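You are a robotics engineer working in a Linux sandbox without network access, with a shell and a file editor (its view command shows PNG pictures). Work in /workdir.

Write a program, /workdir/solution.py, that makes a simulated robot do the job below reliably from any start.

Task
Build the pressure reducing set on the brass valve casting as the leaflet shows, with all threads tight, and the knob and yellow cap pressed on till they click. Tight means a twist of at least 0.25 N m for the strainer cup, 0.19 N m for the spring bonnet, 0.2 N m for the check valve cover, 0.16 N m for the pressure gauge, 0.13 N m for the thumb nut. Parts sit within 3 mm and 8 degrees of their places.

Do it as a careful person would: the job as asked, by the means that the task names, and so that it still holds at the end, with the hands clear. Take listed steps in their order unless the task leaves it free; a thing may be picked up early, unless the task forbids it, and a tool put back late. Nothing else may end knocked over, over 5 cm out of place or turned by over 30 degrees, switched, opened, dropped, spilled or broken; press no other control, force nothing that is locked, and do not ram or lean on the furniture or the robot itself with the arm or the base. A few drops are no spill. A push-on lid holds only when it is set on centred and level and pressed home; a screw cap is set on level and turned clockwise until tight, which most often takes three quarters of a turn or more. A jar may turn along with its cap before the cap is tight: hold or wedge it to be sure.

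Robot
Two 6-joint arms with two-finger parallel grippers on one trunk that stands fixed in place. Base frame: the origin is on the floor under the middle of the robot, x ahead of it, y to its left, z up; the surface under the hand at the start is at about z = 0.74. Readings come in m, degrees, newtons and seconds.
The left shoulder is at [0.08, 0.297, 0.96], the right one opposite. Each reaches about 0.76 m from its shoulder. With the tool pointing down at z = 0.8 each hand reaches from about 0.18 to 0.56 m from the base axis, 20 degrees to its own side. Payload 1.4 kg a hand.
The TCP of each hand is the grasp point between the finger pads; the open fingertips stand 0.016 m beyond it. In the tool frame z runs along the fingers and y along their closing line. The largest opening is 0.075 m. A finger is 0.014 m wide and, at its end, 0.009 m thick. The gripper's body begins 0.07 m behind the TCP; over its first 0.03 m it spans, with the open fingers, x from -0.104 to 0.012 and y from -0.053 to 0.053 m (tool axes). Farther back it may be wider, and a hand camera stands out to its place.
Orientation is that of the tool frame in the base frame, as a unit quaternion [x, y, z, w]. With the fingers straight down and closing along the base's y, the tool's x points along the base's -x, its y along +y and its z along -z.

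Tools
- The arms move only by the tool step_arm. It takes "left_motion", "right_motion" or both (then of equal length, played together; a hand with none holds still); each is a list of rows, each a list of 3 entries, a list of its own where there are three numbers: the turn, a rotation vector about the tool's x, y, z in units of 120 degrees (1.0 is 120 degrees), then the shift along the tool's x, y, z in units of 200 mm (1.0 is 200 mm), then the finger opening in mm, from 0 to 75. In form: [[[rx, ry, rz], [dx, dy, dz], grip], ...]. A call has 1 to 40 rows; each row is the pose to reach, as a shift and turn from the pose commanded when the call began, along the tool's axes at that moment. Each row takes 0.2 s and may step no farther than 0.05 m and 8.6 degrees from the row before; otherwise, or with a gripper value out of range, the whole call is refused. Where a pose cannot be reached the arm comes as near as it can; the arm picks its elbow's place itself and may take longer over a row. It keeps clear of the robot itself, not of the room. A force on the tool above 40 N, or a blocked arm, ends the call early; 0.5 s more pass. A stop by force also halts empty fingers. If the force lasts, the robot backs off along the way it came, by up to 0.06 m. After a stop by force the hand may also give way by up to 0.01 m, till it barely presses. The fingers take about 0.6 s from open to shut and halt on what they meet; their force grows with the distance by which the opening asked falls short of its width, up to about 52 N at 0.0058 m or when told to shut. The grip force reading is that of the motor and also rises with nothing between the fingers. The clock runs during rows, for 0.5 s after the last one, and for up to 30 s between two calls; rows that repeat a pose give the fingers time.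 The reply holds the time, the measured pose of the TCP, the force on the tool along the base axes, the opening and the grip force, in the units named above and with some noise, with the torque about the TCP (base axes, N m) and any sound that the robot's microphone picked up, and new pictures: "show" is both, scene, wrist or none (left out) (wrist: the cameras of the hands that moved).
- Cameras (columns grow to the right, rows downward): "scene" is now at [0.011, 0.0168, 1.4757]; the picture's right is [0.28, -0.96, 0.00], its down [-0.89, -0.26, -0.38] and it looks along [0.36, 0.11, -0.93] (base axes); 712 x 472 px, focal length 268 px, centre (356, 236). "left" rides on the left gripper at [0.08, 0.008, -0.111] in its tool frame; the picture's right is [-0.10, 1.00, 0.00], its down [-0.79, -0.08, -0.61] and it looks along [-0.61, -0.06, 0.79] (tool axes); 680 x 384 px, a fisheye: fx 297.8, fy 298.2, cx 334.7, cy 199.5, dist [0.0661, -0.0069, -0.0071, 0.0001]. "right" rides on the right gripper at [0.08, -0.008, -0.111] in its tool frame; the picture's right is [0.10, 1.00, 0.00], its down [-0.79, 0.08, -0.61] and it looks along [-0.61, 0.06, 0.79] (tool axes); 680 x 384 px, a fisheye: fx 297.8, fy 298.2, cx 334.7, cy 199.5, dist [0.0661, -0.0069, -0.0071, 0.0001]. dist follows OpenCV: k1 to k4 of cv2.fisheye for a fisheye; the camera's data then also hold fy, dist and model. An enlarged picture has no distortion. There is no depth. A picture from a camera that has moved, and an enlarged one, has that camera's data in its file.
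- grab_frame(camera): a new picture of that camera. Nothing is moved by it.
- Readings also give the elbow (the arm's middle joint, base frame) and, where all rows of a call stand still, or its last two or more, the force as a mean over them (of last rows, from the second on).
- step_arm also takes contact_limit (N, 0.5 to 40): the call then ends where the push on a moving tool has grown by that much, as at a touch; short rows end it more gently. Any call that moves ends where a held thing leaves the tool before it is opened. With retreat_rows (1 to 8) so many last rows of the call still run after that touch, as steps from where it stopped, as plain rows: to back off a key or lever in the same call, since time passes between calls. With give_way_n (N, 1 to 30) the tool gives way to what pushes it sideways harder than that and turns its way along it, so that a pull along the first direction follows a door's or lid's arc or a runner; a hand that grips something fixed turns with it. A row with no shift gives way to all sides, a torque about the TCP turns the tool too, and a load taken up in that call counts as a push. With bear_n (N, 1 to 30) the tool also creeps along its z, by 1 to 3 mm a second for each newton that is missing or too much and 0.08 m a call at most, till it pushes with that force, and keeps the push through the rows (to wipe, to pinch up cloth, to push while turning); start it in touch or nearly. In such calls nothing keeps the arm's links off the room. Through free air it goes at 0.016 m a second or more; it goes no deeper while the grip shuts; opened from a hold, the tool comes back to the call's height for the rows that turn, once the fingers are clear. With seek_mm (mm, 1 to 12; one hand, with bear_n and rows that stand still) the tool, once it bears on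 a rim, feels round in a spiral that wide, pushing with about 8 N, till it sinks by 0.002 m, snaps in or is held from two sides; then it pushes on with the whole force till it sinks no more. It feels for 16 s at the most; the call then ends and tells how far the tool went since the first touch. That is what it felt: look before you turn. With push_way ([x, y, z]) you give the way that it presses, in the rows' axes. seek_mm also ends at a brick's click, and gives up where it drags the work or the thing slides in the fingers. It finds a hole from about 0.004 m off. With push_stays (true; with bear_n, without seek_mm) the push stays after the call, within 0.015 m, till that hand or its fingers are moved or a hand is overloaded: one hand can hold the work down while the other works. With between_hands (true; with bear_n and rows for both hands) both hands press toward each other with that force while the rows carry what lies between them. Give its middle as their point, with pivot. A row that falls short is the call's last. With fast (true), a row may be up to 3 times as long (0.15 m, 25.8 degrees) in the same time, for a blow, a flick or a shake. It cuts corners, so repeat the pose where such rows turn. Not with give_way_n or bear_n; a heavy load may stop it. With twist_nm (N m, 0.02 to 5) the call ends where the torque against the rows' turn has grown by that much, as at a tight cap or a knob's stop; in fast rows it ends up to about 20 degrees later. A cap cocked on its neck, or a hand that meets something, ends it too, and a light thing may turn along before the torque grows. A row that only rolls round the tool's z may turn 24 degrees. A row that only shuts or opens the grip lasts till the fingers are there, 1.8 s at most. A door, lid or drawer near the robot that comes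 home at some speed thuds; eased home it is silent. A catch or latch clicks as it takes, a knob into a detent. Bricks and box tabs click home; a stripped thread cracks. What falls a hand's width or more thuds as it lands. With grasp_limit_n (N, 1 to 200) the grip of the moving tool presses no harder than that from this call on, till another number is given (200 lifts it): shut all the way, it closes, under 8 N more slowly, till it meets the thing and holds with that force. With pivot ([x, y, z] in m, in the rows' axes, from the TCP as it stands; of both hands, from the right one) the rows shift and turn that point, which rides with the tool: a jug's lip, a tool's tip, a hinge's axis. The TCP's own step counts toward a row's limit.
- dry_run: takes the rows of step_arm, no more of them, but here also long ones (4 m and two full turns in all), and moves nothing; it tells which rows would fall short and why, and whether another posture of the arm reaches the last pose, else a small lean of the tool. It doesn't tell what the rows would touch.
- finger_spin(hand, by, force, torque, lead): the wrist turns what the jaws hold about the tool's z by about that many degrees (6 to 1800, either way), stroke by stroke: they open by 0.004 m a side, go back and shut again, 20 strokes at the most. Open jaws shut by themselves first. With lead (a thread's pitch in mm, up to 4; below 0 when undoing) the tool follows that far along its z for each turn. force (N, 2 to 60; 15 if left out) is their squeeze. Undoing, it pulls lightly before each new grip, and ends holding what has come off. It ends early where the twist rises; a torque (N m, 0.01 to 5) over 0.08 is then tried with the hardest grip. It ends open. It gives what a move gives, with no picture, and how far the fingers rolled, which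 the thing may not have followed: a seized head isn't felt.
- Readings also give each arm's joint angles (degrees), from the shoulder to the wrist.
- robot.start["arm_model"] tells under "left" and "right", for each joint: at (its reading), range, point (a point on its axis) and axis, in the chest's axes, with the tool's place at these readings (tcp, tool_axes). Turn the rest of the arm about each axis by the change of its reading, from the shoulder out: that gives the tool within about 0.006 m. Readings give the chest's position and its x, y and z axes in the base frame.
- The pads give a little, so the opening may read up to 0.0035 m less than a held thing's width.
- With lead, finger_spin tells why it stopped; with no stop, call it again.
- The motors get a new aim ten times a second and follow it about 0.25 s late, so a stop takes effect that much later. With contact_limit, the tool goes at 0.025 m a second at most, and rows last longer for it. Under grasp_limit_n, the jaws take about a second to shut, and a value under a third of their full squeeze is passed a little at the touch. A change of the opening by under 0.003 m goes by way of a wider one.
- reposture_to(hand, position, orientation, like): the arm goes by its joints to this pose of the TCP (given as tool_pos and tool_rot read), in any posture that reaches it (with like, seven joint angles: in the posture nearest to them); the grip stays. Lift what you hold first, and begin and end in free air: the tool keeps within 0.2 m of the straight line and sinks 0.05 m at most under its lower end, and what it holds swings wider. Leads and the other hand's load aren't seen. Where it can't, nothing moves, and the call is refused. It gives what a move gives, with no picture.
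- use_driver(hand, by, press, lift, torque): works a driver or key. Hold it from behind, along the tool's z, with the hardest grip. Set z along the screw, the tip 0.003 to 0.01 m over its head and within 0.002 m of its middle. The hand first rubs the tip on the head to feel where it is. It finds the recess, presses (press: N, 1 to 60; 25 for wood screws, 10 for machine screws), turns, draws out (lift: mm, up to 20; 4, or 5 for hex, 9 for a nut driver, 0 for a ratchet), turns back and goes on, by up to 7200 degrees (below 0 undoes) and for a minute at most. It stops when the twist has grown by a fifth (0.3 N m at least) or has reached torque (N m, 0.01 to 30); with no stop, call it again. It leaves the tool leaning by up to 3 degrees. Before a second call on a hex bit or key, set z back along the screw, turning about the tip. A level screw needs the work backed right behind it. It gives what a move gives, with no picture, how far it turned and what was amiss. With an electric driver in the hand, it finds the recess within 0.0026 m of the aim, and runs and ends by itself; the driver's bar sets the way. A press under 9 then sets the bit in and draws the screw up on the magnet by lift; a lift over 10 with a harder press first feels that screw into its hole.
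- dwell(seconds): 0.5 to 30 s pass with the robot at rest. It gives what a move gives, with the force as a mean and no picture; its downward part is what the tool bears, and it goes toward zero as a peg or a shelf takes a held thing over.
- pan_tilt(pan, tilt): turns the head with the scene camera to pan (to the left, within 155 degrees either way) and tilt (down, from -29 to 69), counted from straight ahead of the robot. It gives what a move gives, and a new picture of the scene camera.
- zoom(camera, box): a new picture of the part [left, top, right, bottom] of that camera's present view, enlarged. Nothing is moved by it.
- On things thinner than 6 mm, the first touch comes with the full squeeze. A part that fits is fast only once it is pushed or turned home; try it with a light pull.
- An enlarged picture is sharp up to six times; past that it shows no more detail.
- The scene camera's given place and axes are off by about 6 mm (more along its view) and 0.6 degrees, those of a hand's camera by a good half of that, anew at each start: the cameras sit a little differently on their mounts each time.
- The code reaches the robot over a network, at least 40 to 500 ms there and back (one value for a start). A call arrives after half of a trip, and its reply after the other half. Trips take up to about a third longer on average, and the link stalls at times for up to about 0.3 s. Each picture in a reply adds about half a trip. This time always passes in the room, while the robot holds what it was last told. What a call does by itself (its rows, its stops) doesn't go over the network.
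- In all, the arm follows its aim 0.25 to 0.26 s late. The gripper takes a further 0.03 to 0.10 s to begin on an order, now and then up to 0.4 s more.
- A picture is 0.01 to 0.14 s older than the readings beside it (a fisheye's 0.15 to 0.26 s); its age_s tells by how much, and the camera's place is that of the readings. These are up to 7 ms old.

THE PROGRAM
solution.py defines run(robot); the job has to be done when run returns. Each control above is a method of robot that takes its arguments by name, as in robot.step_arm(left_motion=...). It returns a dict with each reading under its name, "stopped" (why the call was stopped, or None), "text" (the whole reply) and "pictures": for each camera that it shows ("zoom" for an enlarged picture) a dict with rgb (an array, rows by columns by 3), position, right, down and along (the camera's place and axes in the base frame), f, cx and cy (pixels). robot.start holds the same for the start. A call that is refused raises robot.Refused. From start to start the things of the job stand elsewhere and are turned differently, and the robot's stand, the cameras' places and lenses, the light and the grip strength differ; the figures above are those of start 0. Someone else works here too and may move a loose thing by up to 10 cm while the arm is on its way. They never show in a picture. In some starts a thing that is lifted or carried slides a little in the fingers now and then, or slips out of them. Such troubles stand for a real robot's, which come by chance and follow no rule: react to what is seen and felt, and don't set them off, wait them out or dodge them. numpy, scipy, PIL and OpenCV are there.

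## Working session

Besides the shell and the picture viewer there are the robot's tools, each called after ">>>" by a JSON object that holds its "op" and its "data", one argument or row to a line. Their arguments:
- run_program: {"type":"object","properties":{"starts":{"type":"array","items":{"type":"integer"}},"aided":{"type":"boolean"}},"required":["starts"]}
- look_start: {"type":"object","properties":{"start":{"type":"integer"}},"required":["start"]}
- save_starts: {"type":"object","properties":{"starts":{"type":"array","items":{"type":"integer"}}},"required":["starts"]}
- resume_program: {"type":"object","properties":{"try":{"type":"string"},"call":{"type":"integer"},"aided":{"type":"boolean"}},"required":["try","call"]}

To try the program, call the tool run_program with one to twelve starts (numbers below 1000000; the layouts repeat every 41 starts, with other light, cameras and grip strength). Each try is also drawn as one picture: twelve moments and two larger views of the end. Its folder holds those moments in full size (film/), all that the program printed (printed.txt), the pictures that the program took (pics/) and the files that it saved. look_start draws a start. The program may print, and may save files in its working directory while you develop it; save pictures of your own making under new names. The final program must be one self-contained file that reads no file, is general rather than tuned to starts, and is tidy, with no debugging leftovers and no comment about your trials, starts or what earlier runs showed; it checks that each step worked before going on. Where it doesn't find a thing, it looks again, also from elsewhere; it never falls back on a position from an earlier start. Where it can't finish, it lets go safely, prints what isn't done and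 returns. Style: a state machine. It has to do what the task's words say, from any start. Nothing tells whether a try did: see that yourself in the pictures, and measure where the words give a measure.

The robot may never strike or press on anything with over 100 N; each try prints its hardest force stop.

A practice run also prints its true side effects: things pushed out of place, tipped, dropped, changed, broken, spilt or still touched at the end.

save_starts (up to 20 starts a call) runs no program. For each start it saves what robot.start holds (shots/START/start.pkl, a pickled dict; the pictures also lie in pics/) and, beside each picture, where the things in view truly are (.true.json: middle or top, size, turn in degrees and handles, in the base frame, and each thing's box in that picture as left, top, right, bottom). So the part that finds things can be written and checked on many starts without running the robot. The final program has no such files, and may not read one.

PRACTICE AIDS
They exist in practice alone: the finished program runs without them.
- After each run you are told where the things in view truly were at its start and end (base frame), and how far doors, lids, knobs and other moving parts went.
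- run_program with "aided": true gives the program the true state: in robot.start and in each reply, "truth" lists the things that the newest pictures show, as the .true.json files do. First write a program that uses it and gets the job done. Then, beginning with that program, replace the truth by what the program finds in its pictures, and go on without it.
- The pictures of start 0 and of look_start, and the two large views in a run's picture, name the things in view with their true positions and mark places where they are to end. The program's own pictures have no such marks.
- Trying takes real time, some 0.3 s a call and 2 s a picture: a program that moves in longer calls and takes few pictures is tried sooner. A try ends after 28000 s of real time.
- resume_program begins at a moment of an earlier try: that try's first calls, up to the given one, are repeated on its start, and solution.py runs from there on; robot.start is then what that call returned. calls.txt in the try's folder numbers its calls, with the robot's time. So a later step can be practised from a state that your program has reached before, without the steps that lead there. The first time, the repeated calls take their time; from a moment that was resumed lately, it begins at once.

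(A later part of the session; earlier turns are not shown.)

```bash
cd /workdir; wc -l src/*.py; cat src/a_geom.py src/b_bench.py src/c_arm.py
```

```text
   257 src/a_geom.py
   208 src/b_bench.py
   316 src/c_arm.py
   254 src/d_shapes.py
   126 src/e_kit.py
    44 src/f_hand.py
   221 src/g_plan.py
    87 src/h_rig.py
   353 src/i_find.py
   257 src/j_scene.py
   289 src/k_hands.py
   187 src/l_fit.py
   126 src/m_job.py
  2725 total
"""Builds the pressure reducing set on the brass valve casting."""
import heapq
import itertools
import re
from functools import cached_property, lru_cache, partial

import cv2
import numpy as np

cv2.setNumThreads(1)

MM = 0.001
DEG = np.pi / 180
UP = np.array([0.0, 0.0, 1.0])
TABLE_Z = 0.74
DOWN = np.diag([-1.0, 1.0, -1.0])


class Trouble(Exception):
    """A step did not work out; the state machine decides what comes next."""


# ---------------------------------------------------------------- geometry

def norm(v):
    return np.sqrt(np.sum(np.square(v), axis=-1))


def unit(v):
    v = np.asarray(v, float)
    return v / (norm(v)[..., None] + 1e-12)


def cross(a, b):
    a, b = np.asarray(a), np.asarray(b)
    return np.stack([a[..., 1] * b[..., 2] - a[..., 2] * b[..., 1],
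                     a[..., 2] * b[..., 0] - a[..., 0] * b[..., 2],
                     a[..., 0] * b[..., 1] - a[..., 1] * b[..., 0]], -1)


def rot(vector):
    return cv2.Rodrigues(np.asarray(vector, float))[0]


def rotvec(R):
    axis = np.array([R[2, 1] - R[1, 2], R[0, 2] - R[2, 0], R[1, 0] - R[0, 1]]) / 2
    sine, cosine = norm(axis), (np.trace(R) - 1) / 2
    if cosine < -0.99:
        return cv2.Rodrigues(R)[0].ravel()
    return axis * (np.arctan2(sine, cosine) / sine if sine > 1e-9 else 1.0)


def rot_z(angle):
    return rot(UP * angle)


def rot_between(a, b):
    """The smallest rotation that takes direction a to direction b."""
    axis = cross(a, b)
    if norm(axis) < 1e-9:
        return np.eye(3) if a @ b > 0 else rot(np.pi * across(a))
    return rot(unit(axis) * np.arctan2(norm(axis), a @ b))


def across(a):
    return unit(cross(a, [1.0, 0, 0] if abs(a[0]) < 0.8 else [0, 1.0, 0]))


def angle_between(a, b):
    return np.arctan2(norm(cross(a, b)), a @ b)


def heading(angle):
    return np.array([np.cos(angle), np.sin(angle), 0.0])


def azimuth(v):
    return np.arctan2(v[1], v[0])


def wrap(angle):
    return (angle + np.pi) % (2 * np.pi) - np.pi


def at_height(point, z):
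    return np.array([point[0], point[1], z])


def from_quaternion(q):
    q = unit(q)
    return rot(unit(q[:3]) * 2 * np.arctan2(norm(q[:3]), q[3]))


def to_quaternion(R):
    vector = rotvec(R)
    return np.r_[unit(vector) * np.sin(norm(vector) / 2), np.cos(norm(vector) / 2)]


def gauss_newton(residual, x, step, rounds=3):
    """Least squares by finite differences; gives the solution and its information matrix."""
    for _ in range(rounds):
        r = residual(x)
        J = np.stack([(residual(x + d) - r) / s for d, s in zip(np.diag(step), step)], 1)
        info = J.T @ J
        x = x - np.linalg.solve(info, J.T @ r)
    return x, info


# ---------------------------------------------------------------- pictures

class View:
    """A picture with the pose and lens of the camera that took it."""

    def __init__(self, picture):
        self.rgb = np.ascontiguousarray(picture["rgb"])
        self.p = np.array(picture["position"], float)
        u, _, vt = np.linalg.svd(np.array([picture[k] for k in ("right", "down", "along")], float).T)
        self.R = u @ vt
        self.f = np.array([picture["f"], picture.get("fy", picture["f"])], float)
        self.centre = np.array([picture["cx"], picture["cy"]], float)
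        self.dist = np.array(picture["dist"]) if picture.get("model") == "fisheye" else None
        self.size = np.array(self.rgb.shape[1::-1])
        self.cache = {}

    def posed(self, p, R):
        other = object.__new__(View)
        other.__dict__.update(self.__dict__, p=p, R=R)
        return other

    def _stretch(self, angle):
        k, a2 = self.dist, angle * angle
        return 1 + a2 * (k[0] + a2 * (k[1] + a2 * (k[2] + a2 * k[3])))

    def project(self, points):
        d = (points - self.p) @ self.R
        if self.dist is None:
            return self.centre + self.f * d[..., :2] / np.maximum(d[..., 2:], 1e-6)
        r = norm(d[..., :2]) + 1e-12
        angle = np.minimum(np.arctan2(r, d[..., 2]), 1.5)
        return self.centre + self.f * d[..., :2] * (angle * self._stretch(angle) / r)[..., None]

    def ray(self, pixels):
        xy = (np.asarray(pixels, float) - self.centre) / self.f
        if self.dist is None:
            return unit(np.concatenate([xy, np.ones_like(xy[..., :1])], -1)) @ self.R.T
        r = norm(xy)[..., None] + 1e-12
        angle = r
        for _ in range(8):
            angle = r / self._stretch(angle)
        return np.concatenate([xy / r * np.sin(angle), np.cos(angle)], -1) @ self.R.T

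    def on_plane(self, pixels, z):
        return hit_plane(self.p, self.ray(pixels), z)

    def shows(self, pixels, margin=0):
        return np.all((pixels >= margin) & (pixels <= self.size - 1 - margin), axis=-1)

    def scale(self, point):
        """Pixels per metre at that point."""
        d = point - self.p
        return self.f[0] / (norm(d) if self.dist is not None else max(d @ self.R[:, 2], 1e-3))


def hit_plane(origin, rays, z):
    return origin + rays * ((z - origin[2]) / np.minimum(rays[..., 2:], -1e-6))


def sample(image, pixels):
    """Bilinear samples at an array of pixels; zero outside the picture."""
    flat = np.asarray(pixels, np.float32).reshape(-1, 2)
    count = len(flat)
    flat = np.concatenate([flat, np.zeros((-count % 256 + 256, 2), np.float32)]).reshape(-1, 256, 2)
    values = cv2.remap(image, flat, None, cv2.INTER_LINEAR)
    return values.reshape(-1, *image.shape[2:])[:count].reshape(pixels.shape[:-1] + image.shape[2:])


def blur(image, sigma):
    return cv2.GaussianBlur(image, (0, 0), sigma)


def shrink(mask, size):
    return cv2.erode(mask.astype(np.uint8), np.ones((size, size), np.uint8)) > 0


def grow(mask, size):
    return cv2.dilate(mask.astype(np.uint8), cv2.getStructuringElement(cv2.MORPH_ELLIPSE, (size, size))) > 0


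def tone(view, sigma):
    """The picture on a scale where edges weigh much the same in light and in shade."""
    sigma = max(0.6, round(sigma * 2) / 2)
    if view.cache.get("sigma") != sigma:
        view.cache.update(sigma=sigma, tone=blur(np.sqrt(view.rgb.astype(np.float32) + 8), sigma))
    return view.cache["tone"]


def find_edges(view, points, tangents, reach, usable=None):
    """Looks across each model edge for the picture's edge.

    Gives the edge pixels, their normals and their weights.
    """
    pixels = view.project(points)
    along = unit(view.project(points + 1e-4 * tangents) - pixels)
    normals = along[:, ::-1] * [1, -1]
    reach = max(reach * view.scale(points.mean(0)), 2.0)
    step = max(0.5, reach / 10)
    offsets = np.arange(-12, 13) * step
    line = pixels[:, None] + offsets[:, None] * normals[:, None]
    image = tone(view, 0.8 * step)
    strip = sum(sample(image, line + k * max(step, 1.2) * along[:, None]) for k in (-1, 0, 1)) / 3
    slope = norm(strip[:, 2:] - strip[:, :-2]) * max(0.8 * step, 1.0) / step
    peak = (slope[:, 1:-1] >= slope[:, :-2]) & (slope[:, 1:-1] > slope[:, 2:])
    merit = peak * np.sqrt(slope[:, 1:-1]) * np.exp(-(offsets[2:-2] / reach) ** 2 * 1.5)
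    best = merit.argmax(1) + 1
    before, top, after = (slope[np.arange(len(best)), best + k] for k in (-1, 0, 1))
    fraction = np.clip(0.5 * (before - after) / (before - 2 * top + after - 1e-9), -0.5, 0.5)
    found = pixels + (offsets[best + 1] + fraction * step)[:, None] * normals
    weight = np.clip((top - 0.15) / 0.6, 0, 1) * (merit.max(1) > 0) * view.shows(pixels, reach + 3)
    if usable is not None:
        weight = weight * usable(pixels)
    return found, normals, weight


def fit_edges(model, x, sigma, reaches, noise=0.4 * MM):
    """Moves the parameters x till the model's edges lie on the pictures' edges.

    model(x) gives a list of (place, tangents, usable), where place(x) gives a view and the
    edge points for parameters near x. sigma is how far each parameter may be from its first value.
    Gives the parameters, the share of edges that were met, and the parameters' deviations.
    """
    start, sigma = np.array(x, float), np.array(sigma, float)
    x, steps = start, np.diag(np.minimum(sigma, 0.01) * 0.01)
    for reach in reaches:
        rows, gaps, weights = [], [], []
        for place, tangents, usable in model(x):
            view, points = place(x)
            if not len(points):
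                continue
            found, normals, weight = find_edges(view, points, tangents, reach, usable)
            pixels, scale = view.project(points), view.scale(points.mean(0))
            moved = [place(x + d) for d in steps]
            rows.append(np.stack([np.sum((v.project(X) - pixels) * normals, 1) for v, X in moved], 1)
                        / np.diag(steps) / scale)
            gaps.append(np.sum((found - pixels) * normals, 1) / scale)
            seen = view.shows(pixels, 4) & (usable(pixels) > 0 if usable else True)
            weights.append(np.where(seen, weight, -1))
        if not rows:
            return x, 0.0, sigma
        J, gap, weight = np.concatenate(rows), np.concatenate(gaps), np.concatenate(weights)
        change = np.zeros(len(x))
        for width in (0.7, 0.4, 0.3, 0.3):
            w = np.maximum(weight, 0) / (1 + ((gap - J @ change) / (width * reach)) ** 2) ** 2 / noise ** 2
            info = (J.T * w) @ J + np.diag(sigma ** -2)
            change = np.linalg.solve(info, (J.T * w) @ gap + (start - x) / sigma ** 2)
        x = x + change
    met = np.maximum(weight, 0) * np.exp(-((gap - J @ change) / (0.6 * reaches[-1])) ** 2)
    return x, met.sum() / max(np.sum(weight >= 0), 1), np.sqrt(np.diag(np.linalg.inv(info)))


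# ---------------------------------------------------------------- the bench as the head camera sees it

BOARD_SIZE = np.array([0.264, 0.34])
BOARD_Z = 0.754
WORK_AREA = (-0.197, -0.625, 0.315)
MAP_ORIGIN = np.array([0.10, -0.70])
MAP_SHAPE = (720, 1400)


def plane_grid(origin, shape, step, z):
    x, y = (np.arange(n, dtype=np.float32) * step + o for n, o in zip(shape, origin))
    return np.stack([*np.meshgrid(x, y, indexing="ij"), np.full(shape, z, np.float32)], -1)


def in_strips(function, grid):
    """Works through a large grid a few rows at a time, to spare memory."""
    return np.concatenate([function(grid[k:k + 64]).astype(np.float32) for k in range(0, len(grid), 64)])


def warp(image, view, grid):
    return cv2.remap(image, in_strips(view.project, grid), None, cv2.INTER_LINEAR)


def mat_mask(rgb):
    r, g, b = np.moveaxis(blur(rgb, 1).astype(np.float32) + 1, -1, 0)
    return (g > 1.07 * r) & (g < 1.9 * r) & (g > 0.95 * b) & (g < 1.6 * b) & (g > 22)


def wood_mask(rgb):
    r, g, b = np.moveaxis(blur(rgb, 1).astype(np.float32) + 1, -1, 0)
    return (r > 0.995 * g) & (r > 1.22 * b) & (r < 1.7 * g) & (r > 70)


class Board:
    """The kit board, whose known size also tells the head camera's height and tilt."""

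    def __init__(self, centre, yaw):
        self.centre, self.yaw = at_height(centre, BOARD_Z), yaw

    def to_world(self, local):
        return self.centre + np.asarray(local) @ rot_z(self.yaw).T

    def outside(self, points):
        """Distance beyond the board's outline; negative over the board."""
        return np.max(np.abs(self.to_local(points)[..., :2]) - BOARD_SIZE / 2, axis=-1)

    def to_local(self, points):
        return (points - self.centre) @ rot_z(self.yaw)

    def in_work_area(self, points):
        local = self.to_local(points)
        return (local[..., 0] > WORK_AREA[0]) & (local[..., 1] > WORK_AREA[1]) & (local[..., 1] < WORK_AREA[2])


def match_pattern(vote, origin, step, boxes, degrees):
    """Where a pattern of weighted boxes fits a map of votes best: the share met, the place and the yaw."""
    reach = max(norm(np.abs(np.array(box[:2])).max(0)) for box in boxes)
    grid = plane_grid([-step * int(reach / step)] * 2, [2 * int(reach / step) + 1] * 2, step, 0)
    best = (-np.inf,)
    for yaw in np.asarray(degrees) * DEG:
        local = (grid @ rot_z(yaw))[..., :2]
        pattern = sum(weight * np.all((local > low) & (local < high), -1) for low, high, weight in boxes)
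        score = cv2.filter2D(vote, -1, (pattern / np.abs(pattern).sum()).astype(np.float32),
                             borderType=cv2.BORDER_CONSTANT)
        _, top, _, (column, row) = cv2.minMaxLoc(score)
        if top > best[0]:
            best = (top, origin[:2] + step * np.array([row, column]), yaw)
    return best


def outline_board(tiles):
    """The board's rough place: where a rectangle of its size holds most wood."""
    step, half = 2 * MM, BOARD_SIZE / 2
    grid = plane_grid(MAP_ORIGIN, np.array(MAP_SHAPE) // 2, step, BOARD_Z)
    vote = sum(warp(wood_mask(view.rgb).astype(np.float32) - mat_mask(view.rgb), view, grid) for view in tiles)
    share, centre, yaw = match_pattern(np.clip(vote, -1, 1), MAP_ORIGIN, step,
                                       [(-half, half, 2), (-half - 8 * MM, half + 8 * MM, -1)], np.arange(-12, 13, 1.5))
    if share < 0.4:
        raise Trouble("the kit board was not found")
    return Board(centre, yaw)


def fit_board(tiles):
    """Gives the board and the correction (rise, turn) of the head camera's pose."""
    rough = outline_board(tiles)
    eye = rot_z(-rough.yaw) @ (tiles[0].p - rough.centre)
    points, tangents = [], []
    for axis, sign in itertools.product((0, 1), (-1, 1)):
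        line = np.zeros((70, 3))
        line[:, axis] = sign * BOARD_SIZE[axis] / 2
        line[:, 1 - axis] = np.linspace(-0.48, 0.48, 70) * BOARD_SIZE[1 - axis]
        if sign * (eye[axis] - line[0, axis]) > 0:
            line[:, 2] = TABLE_Z - BOARD_Z
        points.append(line)
        tangents.append(np.tile(np.eye(3)[1 - axis], (70, 1)))
    points, tangents = np.concatenate(points), np.concatenate(tangents)
    entries = []
    for view in tiles:
        seen = view.shows(view.project(rough.to_world(points)), 25)
        rgb = view.rgb.astype(np.float32) + 4
        warmth = np.clip(110 + 600 * np.log(rgb[..., :1] / rgb[..., 1:2]), 0, 120)
        warm = view.posed(view.p, view.R)
        warm.rgb, warm.cache = np.repeat(warmth.astype(np.uint8), 3, 2), {}

        def place(x, warm=warm, local=points[seen]):
            board = Board(rough.centre[:2] + x[:2], rough.yaw + x[2])
            return warm.posed(warm.p + UP * x[3], rot([x[4], x[5], 0]) @ warm.R), board.to_world(local)

        entries.append((place, tangents[seen] @ rot_z(rough.yaw).T, None))
    x, share, _ = fit_edges(lambda x: entries, np.zeros(6), [0.03, 0.03, 0.05, 0.01, 0.01, 0.01],
                            np.array([12, 8, 5, 3, 2, 1.2, 1.0]) * MM)
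    if share < 0.35:
        raise Trouble("the kit board's edges were not found")
    return Board(rough.centre[:2] + x[:2], rough.yaw + x[2]), x[3], rot([x[4], x[5], 0])
< truncated lines 389-457 >
...se(1, 0, 2)

    def locate(self, view, searches):
        """The view at its true pose and the information on that pose (shift, turn), or None."""
        for search in searches:
            seen, true = self.match(view, search)
            if len(seen) < 10:
                return None
            rays = seen - view.p
            slant = np.clip(0.2 / norm(rays), 0.4, 1.0)
            gaps = (true - seen)[:, :2]
            support = np.sum(norm(gaps[:, None] - gaps) < 0.25 * search * MM, axis=1)
            x = np.r_[gaps[support.argmax()], 0, 0, 0, 0]

            def miss(x):
                return (hit_plane(view.p + x[:3], rays @ rot(x[3:]).T, TABLE_Z) - true)[:, :2]

            for width in np.array([0.3, 0.2, 0.1, 0.06]) * search * MM + 0.4 * MM:
                weight = slant / (1 + (norm(miss(x)) / width) ** 2) / (0.7 * MM)
                x, info = gauss_newton(
                    lambda x: np.r_[(miss(x) * weight[:, None]).ravel(), x / 0.05], x, np.full(6, 1e-5), 1)
            view = view.posed(view.p + x[:3], rot(x[3:]) @ view.R)
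        good = norm(miss(x)) < 1.0 * MM
        return (view, info) if good.sum() >= max(10, 0.5 * len(good)) else None


# ---------------------------------------------------------------- the arms

SIDE = {"left": 1, "right": -1}
SHOULDER_Z, SHOULDER_OUT = 0.96, 0.02
UPPER_ARM, FOREARM, FOREARM_BEND = 0.264, np.hypot(0.245, 0.06), np.arctan2(0.06, 0.245)
WRIST_LINK, HAND_LINK, HAND_OFFSET = 0.0739, 0.1664, 0.044
JOINT_LOW = np.array([-140, -88, 2, -88, -88, -118]) * DEG
JOINT_HIGH = np.array([140, 118, 175, 88, 88, 118]) * DEG
FRICTION_LAG = np.array([0.25, 0.78, 0.60, 0.40, 0.36, 0.38]) * DEG
WEIGHT_LAG = np.array([0, 0.08, -0.2, 0.1, 0, 0]) * DEG
JOINT_PLAY = 0.25 * DEG
OPEN = 75.0


def base_of(hand):
    return np.array([0.06, 0.3 * SIDE[hand], SHOULDER_Z])


def forward(hand, q):
    """The tool's pose at these joint angles, and the places of elbow, wrist and hand."""
    out, side = heading(q[0]), heading(q[0] + np.pi / 2)

    def link(angle):
        return np.sin(angle) * out + np.cos(angle) * UP

    pitch = q[1] + q[2] + q[3]
    elbow = base_of(hand) + SHOULDER_OUT * out + UPPER_ARM * link(q[1])
    wrist = elbow + FOREARM * link(q[1] + q[2] - FOREARM_BEND)
    centre = wrist + WRIST_LINK * link(pitch)
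    z = np.cos(q[4]) * link(pitch) + np.sin(q[4]) * side
    back = link(pitch + np.pi / 2)
    x = np.cos(q[5]) * back + np.sin(q[5]) * cross(z, back)
    return centre + HAND_LINK * z + HAND_OFFSET * x, np.array([x, cross(z, x), z]).T, (elbow, wrist, centre)


def inverse(hand, p, R):
    """Joint angles for tool poses (arrays allowed); NaN where the arm is too short."""
    x, z = R[..., :, 0], R[..., :, 2]
    centre = p - HAND_LINK * z - HAND_OFFSET * x - base_of(hand)
    yaw = np.arctan2(centre[..., 1], centre[..., 0])
    out = np.stack([np.cos(yaw), np.sin(yaw), 0 * yaw], -1)
    pitch = np.arctan2(np.sum(z * out, -1), z[..., 2]) % (2 * np.pi)
    lean = np.arcsin(np.clip(np.sum(z * cross(UP, out), -1), -1, 1))
    back = np.cos(pitch)[..., None] * out - np.sin(pitch)[..., None] * UP
    roll = np.arctan2(np.sum(x * cross(z, back), -1), np.sum(x * back, -1))
    far = norm(centre[..., :2]) - SHOULDER_OUT - WRIST_LINK * np.sin(pitch)
    high = centre[..., 2] - WRIST_LINK * np.cos(pitch)
    cosine = (far ** 2 + high ** 2 - UPPER_ARM ** 2 - FOREARM ** 2) / (2 * UPPER_ARM * FOREARM)
    bend = np.arccos(np.where(np.abs(cosine) <= 1, cosine, np.nan))
    shoulder = np.arctan2(far, high) - np.arctan2(FOREARM * np.sin(bend), UPPER_ARM + FOREARM * np.cos(bend))
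    elbow = bend + FOREARM_BEND
    return np.stack([yaw, shoulder, elbow, pitch - shoulder - elbow, lean, roll], -1)


def joint_room(q):
    """The least angle left to any joint's limit or to the stretched arm; negative beyond."""
    room = np.minimum(np.min(np.minimum(q - JOINT_LOW, JOINT_HIGH - q), -1),
                      (q[..., 2] - FOREARM_BEND - 12 * DEG) / 3)
    return np.where(np.isnan(room), -1.0, room)


class ArmModel:
    """Learns where the hand truly is from what the motors read.

    Its parameters are joint offsets, flex under weight, play, and the mounts of base and hand.
    """

    SIGMA = np.r_[[0.03] * 6, [0.003] * 4, [0.002] * 6, [0.012, 0.012, 0.004], [0.008] * 3,
                  [0.002] * 3, [0.005] * 3]
    PLAY_GUESS = np.array([-0.06, -0.1, -0.08, -0.17, -0.07, -0.05]) * DEG

    def __init__(self, hand):
        self.hand = hand
        self.x = np.zeros(len(self.SIGMA))
        self.x[10:16] = self.PLAY_GUESS
        self.info = np.diag(self.SIGMA ** -2.0)
        self.nudge = None

    def weight_torques(self, q):
        p, R, (elbow, wrist, centre) = forward(self.hand, q)
        out, shoulder = heading(q[0]), base_of(self.hand)
        masses = [((shoulder + elbow) / 2, 1.2), ((elbow + wrist) / 2, 1.0), (centre, 0.4),
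                  (centre + 0.07 * R[:, 2], 0.8)]
        torques = [sum(9.8 * m * (c - joint) @ out for c, m in masses[k:])
                   for k, joint in enumerate((shoulder, elbow, wrist))]
        return np.array(torques + [-0.55 * np.sin(q[4])])

    def predict(self, x, q, play, torques):
        bent = q + x[:6] + x[10:16] * play
        bent[1:5] += x[6:10] * torques
        p, R, _ = forward(self.hand, bent)
        base, tilt = base_of(self.hand), rot(x[19:22])
        return base + x[16:19] + tilt @ (p + R @ x[22:25] - base), tilt @ R @ rot(x[25:28])

    def pose(self, q, play):
        p, R = self.predict(self.x, q, play, self.weight_torques(q))
        if self.nudge is None:
            return p, R
        where, shift, turn = self.nudge
        near = np.exp(-(norm(q - where) / 0.7) ** 2)
        return p + near * shift, rot(near * turn) @ R

    def joints(self, p, R, play):
        """The motor angles that put the hand truly at this pose."""
        aim_p, aim_R = p, R
        q = inverse(self.hand, p, R)
        for _ in range(4):
            if np.isnan(q).any():
                q = inverse(self.hand, aim_p - 0.03 * unit(at_height(p - base_of(self.hand), 0)), aim_R)
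                if np.isnan(q).any():
                    return q
            read_p, read_R, _ = forward(self.hand, q)
            true_p, true_R = self.pose(q, play)
            aim_p, aim_R = read_p + p - true_p, read_R @ true_R.T @ R
            q = inverse(self.hand, aim_p, aim_R)
        return q

    def learn(self, q, play, p, R, covariance):
        """Takes in a measured pose of the hand; covariance is that of its (shift, turn)."""
        torques, old = self.weight_torques(q), self.x

        def miss(x):
            model_p, model_R = self.predict(x, q, play, torques)
            return np.r_[p - model_p, rotvec(R @ model_R.T)]

        scatter = np.diag(np.r_[[0.6 * MM] * 3, [0.1 * DEG] * 3] ** 2)
        whiten = np.linalg.cholesky(np.linalg.inv(covariance + scatter)).T
        prior = np.linalg.cholesky(self.info).T
        self.x, self.info = gauss_newton(lambda x: np.r_[whiten @ miss(x), prior @ (x - old)],
                                         old, np.full(len(old), 1e-6))
        rest = scatter @ np.linalg.solve(covariance + scatter, miss(self.x))
        self.nudge = (q, rest[:3], rest[3:])


class Arm:
    """One arm, moved in true coordinates.

    The motors' aim is kept as joint angles; it is unknown after a call that the robot steered itself.
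    """

    def __init__(self, robot, hand):
        self.robot, self.hand = robot, hand
        self.model = ArmModel(hand)
        self.play = np.zeros(6)
        self.grip, self.clicked = OPEN, False
        self.q = self.aim = None
        self.read(robot.start)
        self.camera = View(robot.start["pictures"][hand])
        p, R, _ = forward(hand, self.q)
        self.mount_p, self.mount_R = R.T @ (self.camera.p - p), R.T @ self.camera.R

    def read(self, reply):
        def value(name):
            return np.array(reply[f"{self.hand}_{name}"], float)

        q = inverse(self.hand, value("tool_pos"), from_quaternion(value("tool_rot")))
        if np.isnan(q).any():
            q = self.q
        if self.q is not None:
            self.play = np.clip(self.play + (q - self.q) / JOINT_PLAY * 2, -1, 1)
        self.q, self.reply = q, reply
        self.force, self.torque = value("contact_force"), value("torque")
        self.width = float(value("grip_width")) / MM
        self.clicked |= "snap" in str(reply.get("heard"))
        return reply

    @property
    def pose(self):
        return self.model.pose(self.q, self.play)

    def solve(self, p, R):
        q = self.model.joints(p, R, self.play)
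        q = self.model.joints(p, R, np.clip(self.play + np.nan_to_num(q - self.q) / JOINT_PLAY * 2, -1, 1))
        if joint_room(q) < 0:
            raise Trouble(f"the {self.hand} arm cannot reach there")
        return q

    def solve_near(self, p, R):
        """As solve, but the tool may lean outward to reach farther."""
        side = cross(unit(at_height(p - base_of(self.hand), 0)), UP)
        for lean in np.arange(0, 50, 4) * DEG:
            q = self.model.joints(p, rot(side * lean) @ R, self.play)
            if joint_room(q) >= 0:
                return q
        raise Trouble(f"the {self.hand} arm cannot reach there")

    def rows(self, aims, grips):
        p0, R0, _ = forward(self.hand, self.q if self.aim is None else self.aim)
        poses = [forward(self.hand, q)[:2] for q in aims]
        return {self.hand + "_motion": [
            [(rotvec(R0.T @ R) / (120 * DEG)).tolist(), (R0.T @ (p - p0) / 0.2).tolist(),
             float(np.clip(grip, 0, OPEN))] for (p, R), grip in zip(poses, grips)]}

    def blocked(self, postures):
        """Asks the robot which of these postures would meet its own body."""
        aims = [*np.linspace(self.q, postures[0], 7)[1:-1], *postures]
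        text = self.robot.dry_run(**self.rows(aims, [self.grip] * len(aims)))["text"]
        short = re.search(r"fall short: row ([\d, ]+)", text)
        return np.isin(np.arange(len(postures)) + 6, [int(row) for row in re.findall(r"\d+", short[1] if short else "")])

    def send(self, aims, **options):
        reply = self.read(self.robot.step_arm(**self.rows(aims, [self.grip] * len(aims)), **options))
        self.aim = None if reply["stopped"] or "bear_n" in options else aims[-1]
        return reply

    def stay(self, rows=1, grip=None, **options):
        """Rows that stand still: to work the fingers, or to let the robot press."""
        self.grip = self.grip if grip is None else grip
        aim = self.aim
        reply = self.send([self.q if aim is None else aim] * rows, **options)
        if aim is None:
            self.aim = None
        return reply

    def twist(self, angle, **options):
        """Adds to the aim a turn about the tool's z, and holds it for a reading."""
        rows = [[[0, 0, angle / (120 * DEG)], [0, 0, 0], self.grip]] * 3
        self.aim = None
        return self.read(self.robot.step_arm(**{self.hand + "_motion": rows}, **options))

    def relax(self):
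        """Takes the load off the joints."""
        self.aim_at(self.q)
        self.aim = self.q if self.aim is None else self.aim

    def aim_at(self, aim):
        """Gives the motors an aim near by, whatever their aim was before."""
        p, R, _ = forward(self.hand, aim)
        reply = self.read(self.robot.reposture_to(
            hand=self.hand, position=p.tolist(), orientation=to_quaternion(R).tolist(),
            like=self.reply[f"{self.hand}_joint angles"]))
        self.aim = None if reply["stopped"] else aim
        return reply

    def rest(self):
        """Lets the joints creep to a halt."""
        self.read(self.robot.dwell(seconds=0.5))

    def lead(self, path):
        """Aims that lead a joint path by the friction, so that the joints follow it."""
        aims, last = [], self.q
        lag = np.zeros(6) if self.aim is None else np.clip(self.aim - self.q, -2 * FRICTION_LAG, 2 * FRICTION_LAG)
        softness = (0.25 + 0.9 * np.exp(-norm(path[-1] - self.q) / (1.5 * DEG))) * DEG
        for q in path:
            step = q - last
            lag = lag + (WEIGHT_LAG + np.sign(step) * FRICTION_LAG - lag) * (1 - np.exp(-np.abs(step) / softness))
            aims.append(q + lag)
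            last = q
        return aims

    def split(self, aims, shift, turn):
        """Adds rows where a step would be too long."""
        rows, last = [], self.aim
        for q in aims:
            for count in itertools.count(1):
                steps = [last + (q - last) * k / count for k in range(count + 1)]
                poses = [forward(self.hand, s) for s in steps]
                if all(norm(b[0] - a[0]) <= shift and norm(rotvec(b[1] @ a[1].T)) <= turn
                       for a, b in zip(poses, poses[1:])):
                    break
            rows += steps[1:]
            last = q
        return rows

    def play_path(self, path, fast=False, grip=None, **options):
        """Follows a joint path; gives the last reply, which tells of any stop."""
        if self.aim is None:
            self.relax()
        reach = 2.2 if fast else 1.0
        rows = self.split(self.lead(path), 0.046 * reach, 8.2 * DEG * reach)
        self.grip = self.grip if grip is None else grip
        if fast:
            rows.append(rows[-1])
            options["fast"] = True
        for first in range(0, len(rows), 40):
            reply = self.send(rows[first:first + 40], **options)
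            if self.aim is None:
                break
        return reply

    def line(self, p, R, step):
        """The joint path of a straight move."""
        p0, R0 = self.pose
        turn = rotvec(R @ R0.T)
        count = int(max(1, np.ceil(norm(p - p0) / step), np.ceil(norm(turn) / (7 * DEG))))
        return [self.solve(p0 + (p - p0) * k / count, rot(turn * k / count) @ R0) for k in range(1, count + 1)]

    def move(self, p, R, step=0.03, **options):
        return self.play_path(self.line(p, R, step), **options)

    def creep(self, q):
        """A short and exact step."""
        return self.aim_at(self.lead([q])[-1])

    def approach(self, p, R, within):
        """Creeps to a pose in free air till it is there, seen from above."""
        for _ in range(4):
            self.creep(self.solve(p, R))
            if norm((self.pose[0] - p) * [1, 1, 0.4]) < within:
                break

    def place_camera(self, view):
        """Gives a picture just taken by this hand's camera its true pose."""
        p, R = self.pose
        return view.posed(p + R @ self.mount_p, R @ forward(self.hand, self.q)[1].T @ view.R)

    def learn(self, guess, view, info):
        """Takes in a picture whose pose was guessed as one thing and found to be another."""
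        p, R = self.pose
        turn = view.R @ guess.R.T
        lever = turn @ (p - guess.p)
        carry = np.eye(6)
        carry[:3, 3:] = cross(np.eye(3), lever).T
        self.model.learn(self.q, self.play, view.p + lever, turn @ R, carry @ np.linalg.inv(info) @ carry.T)
```

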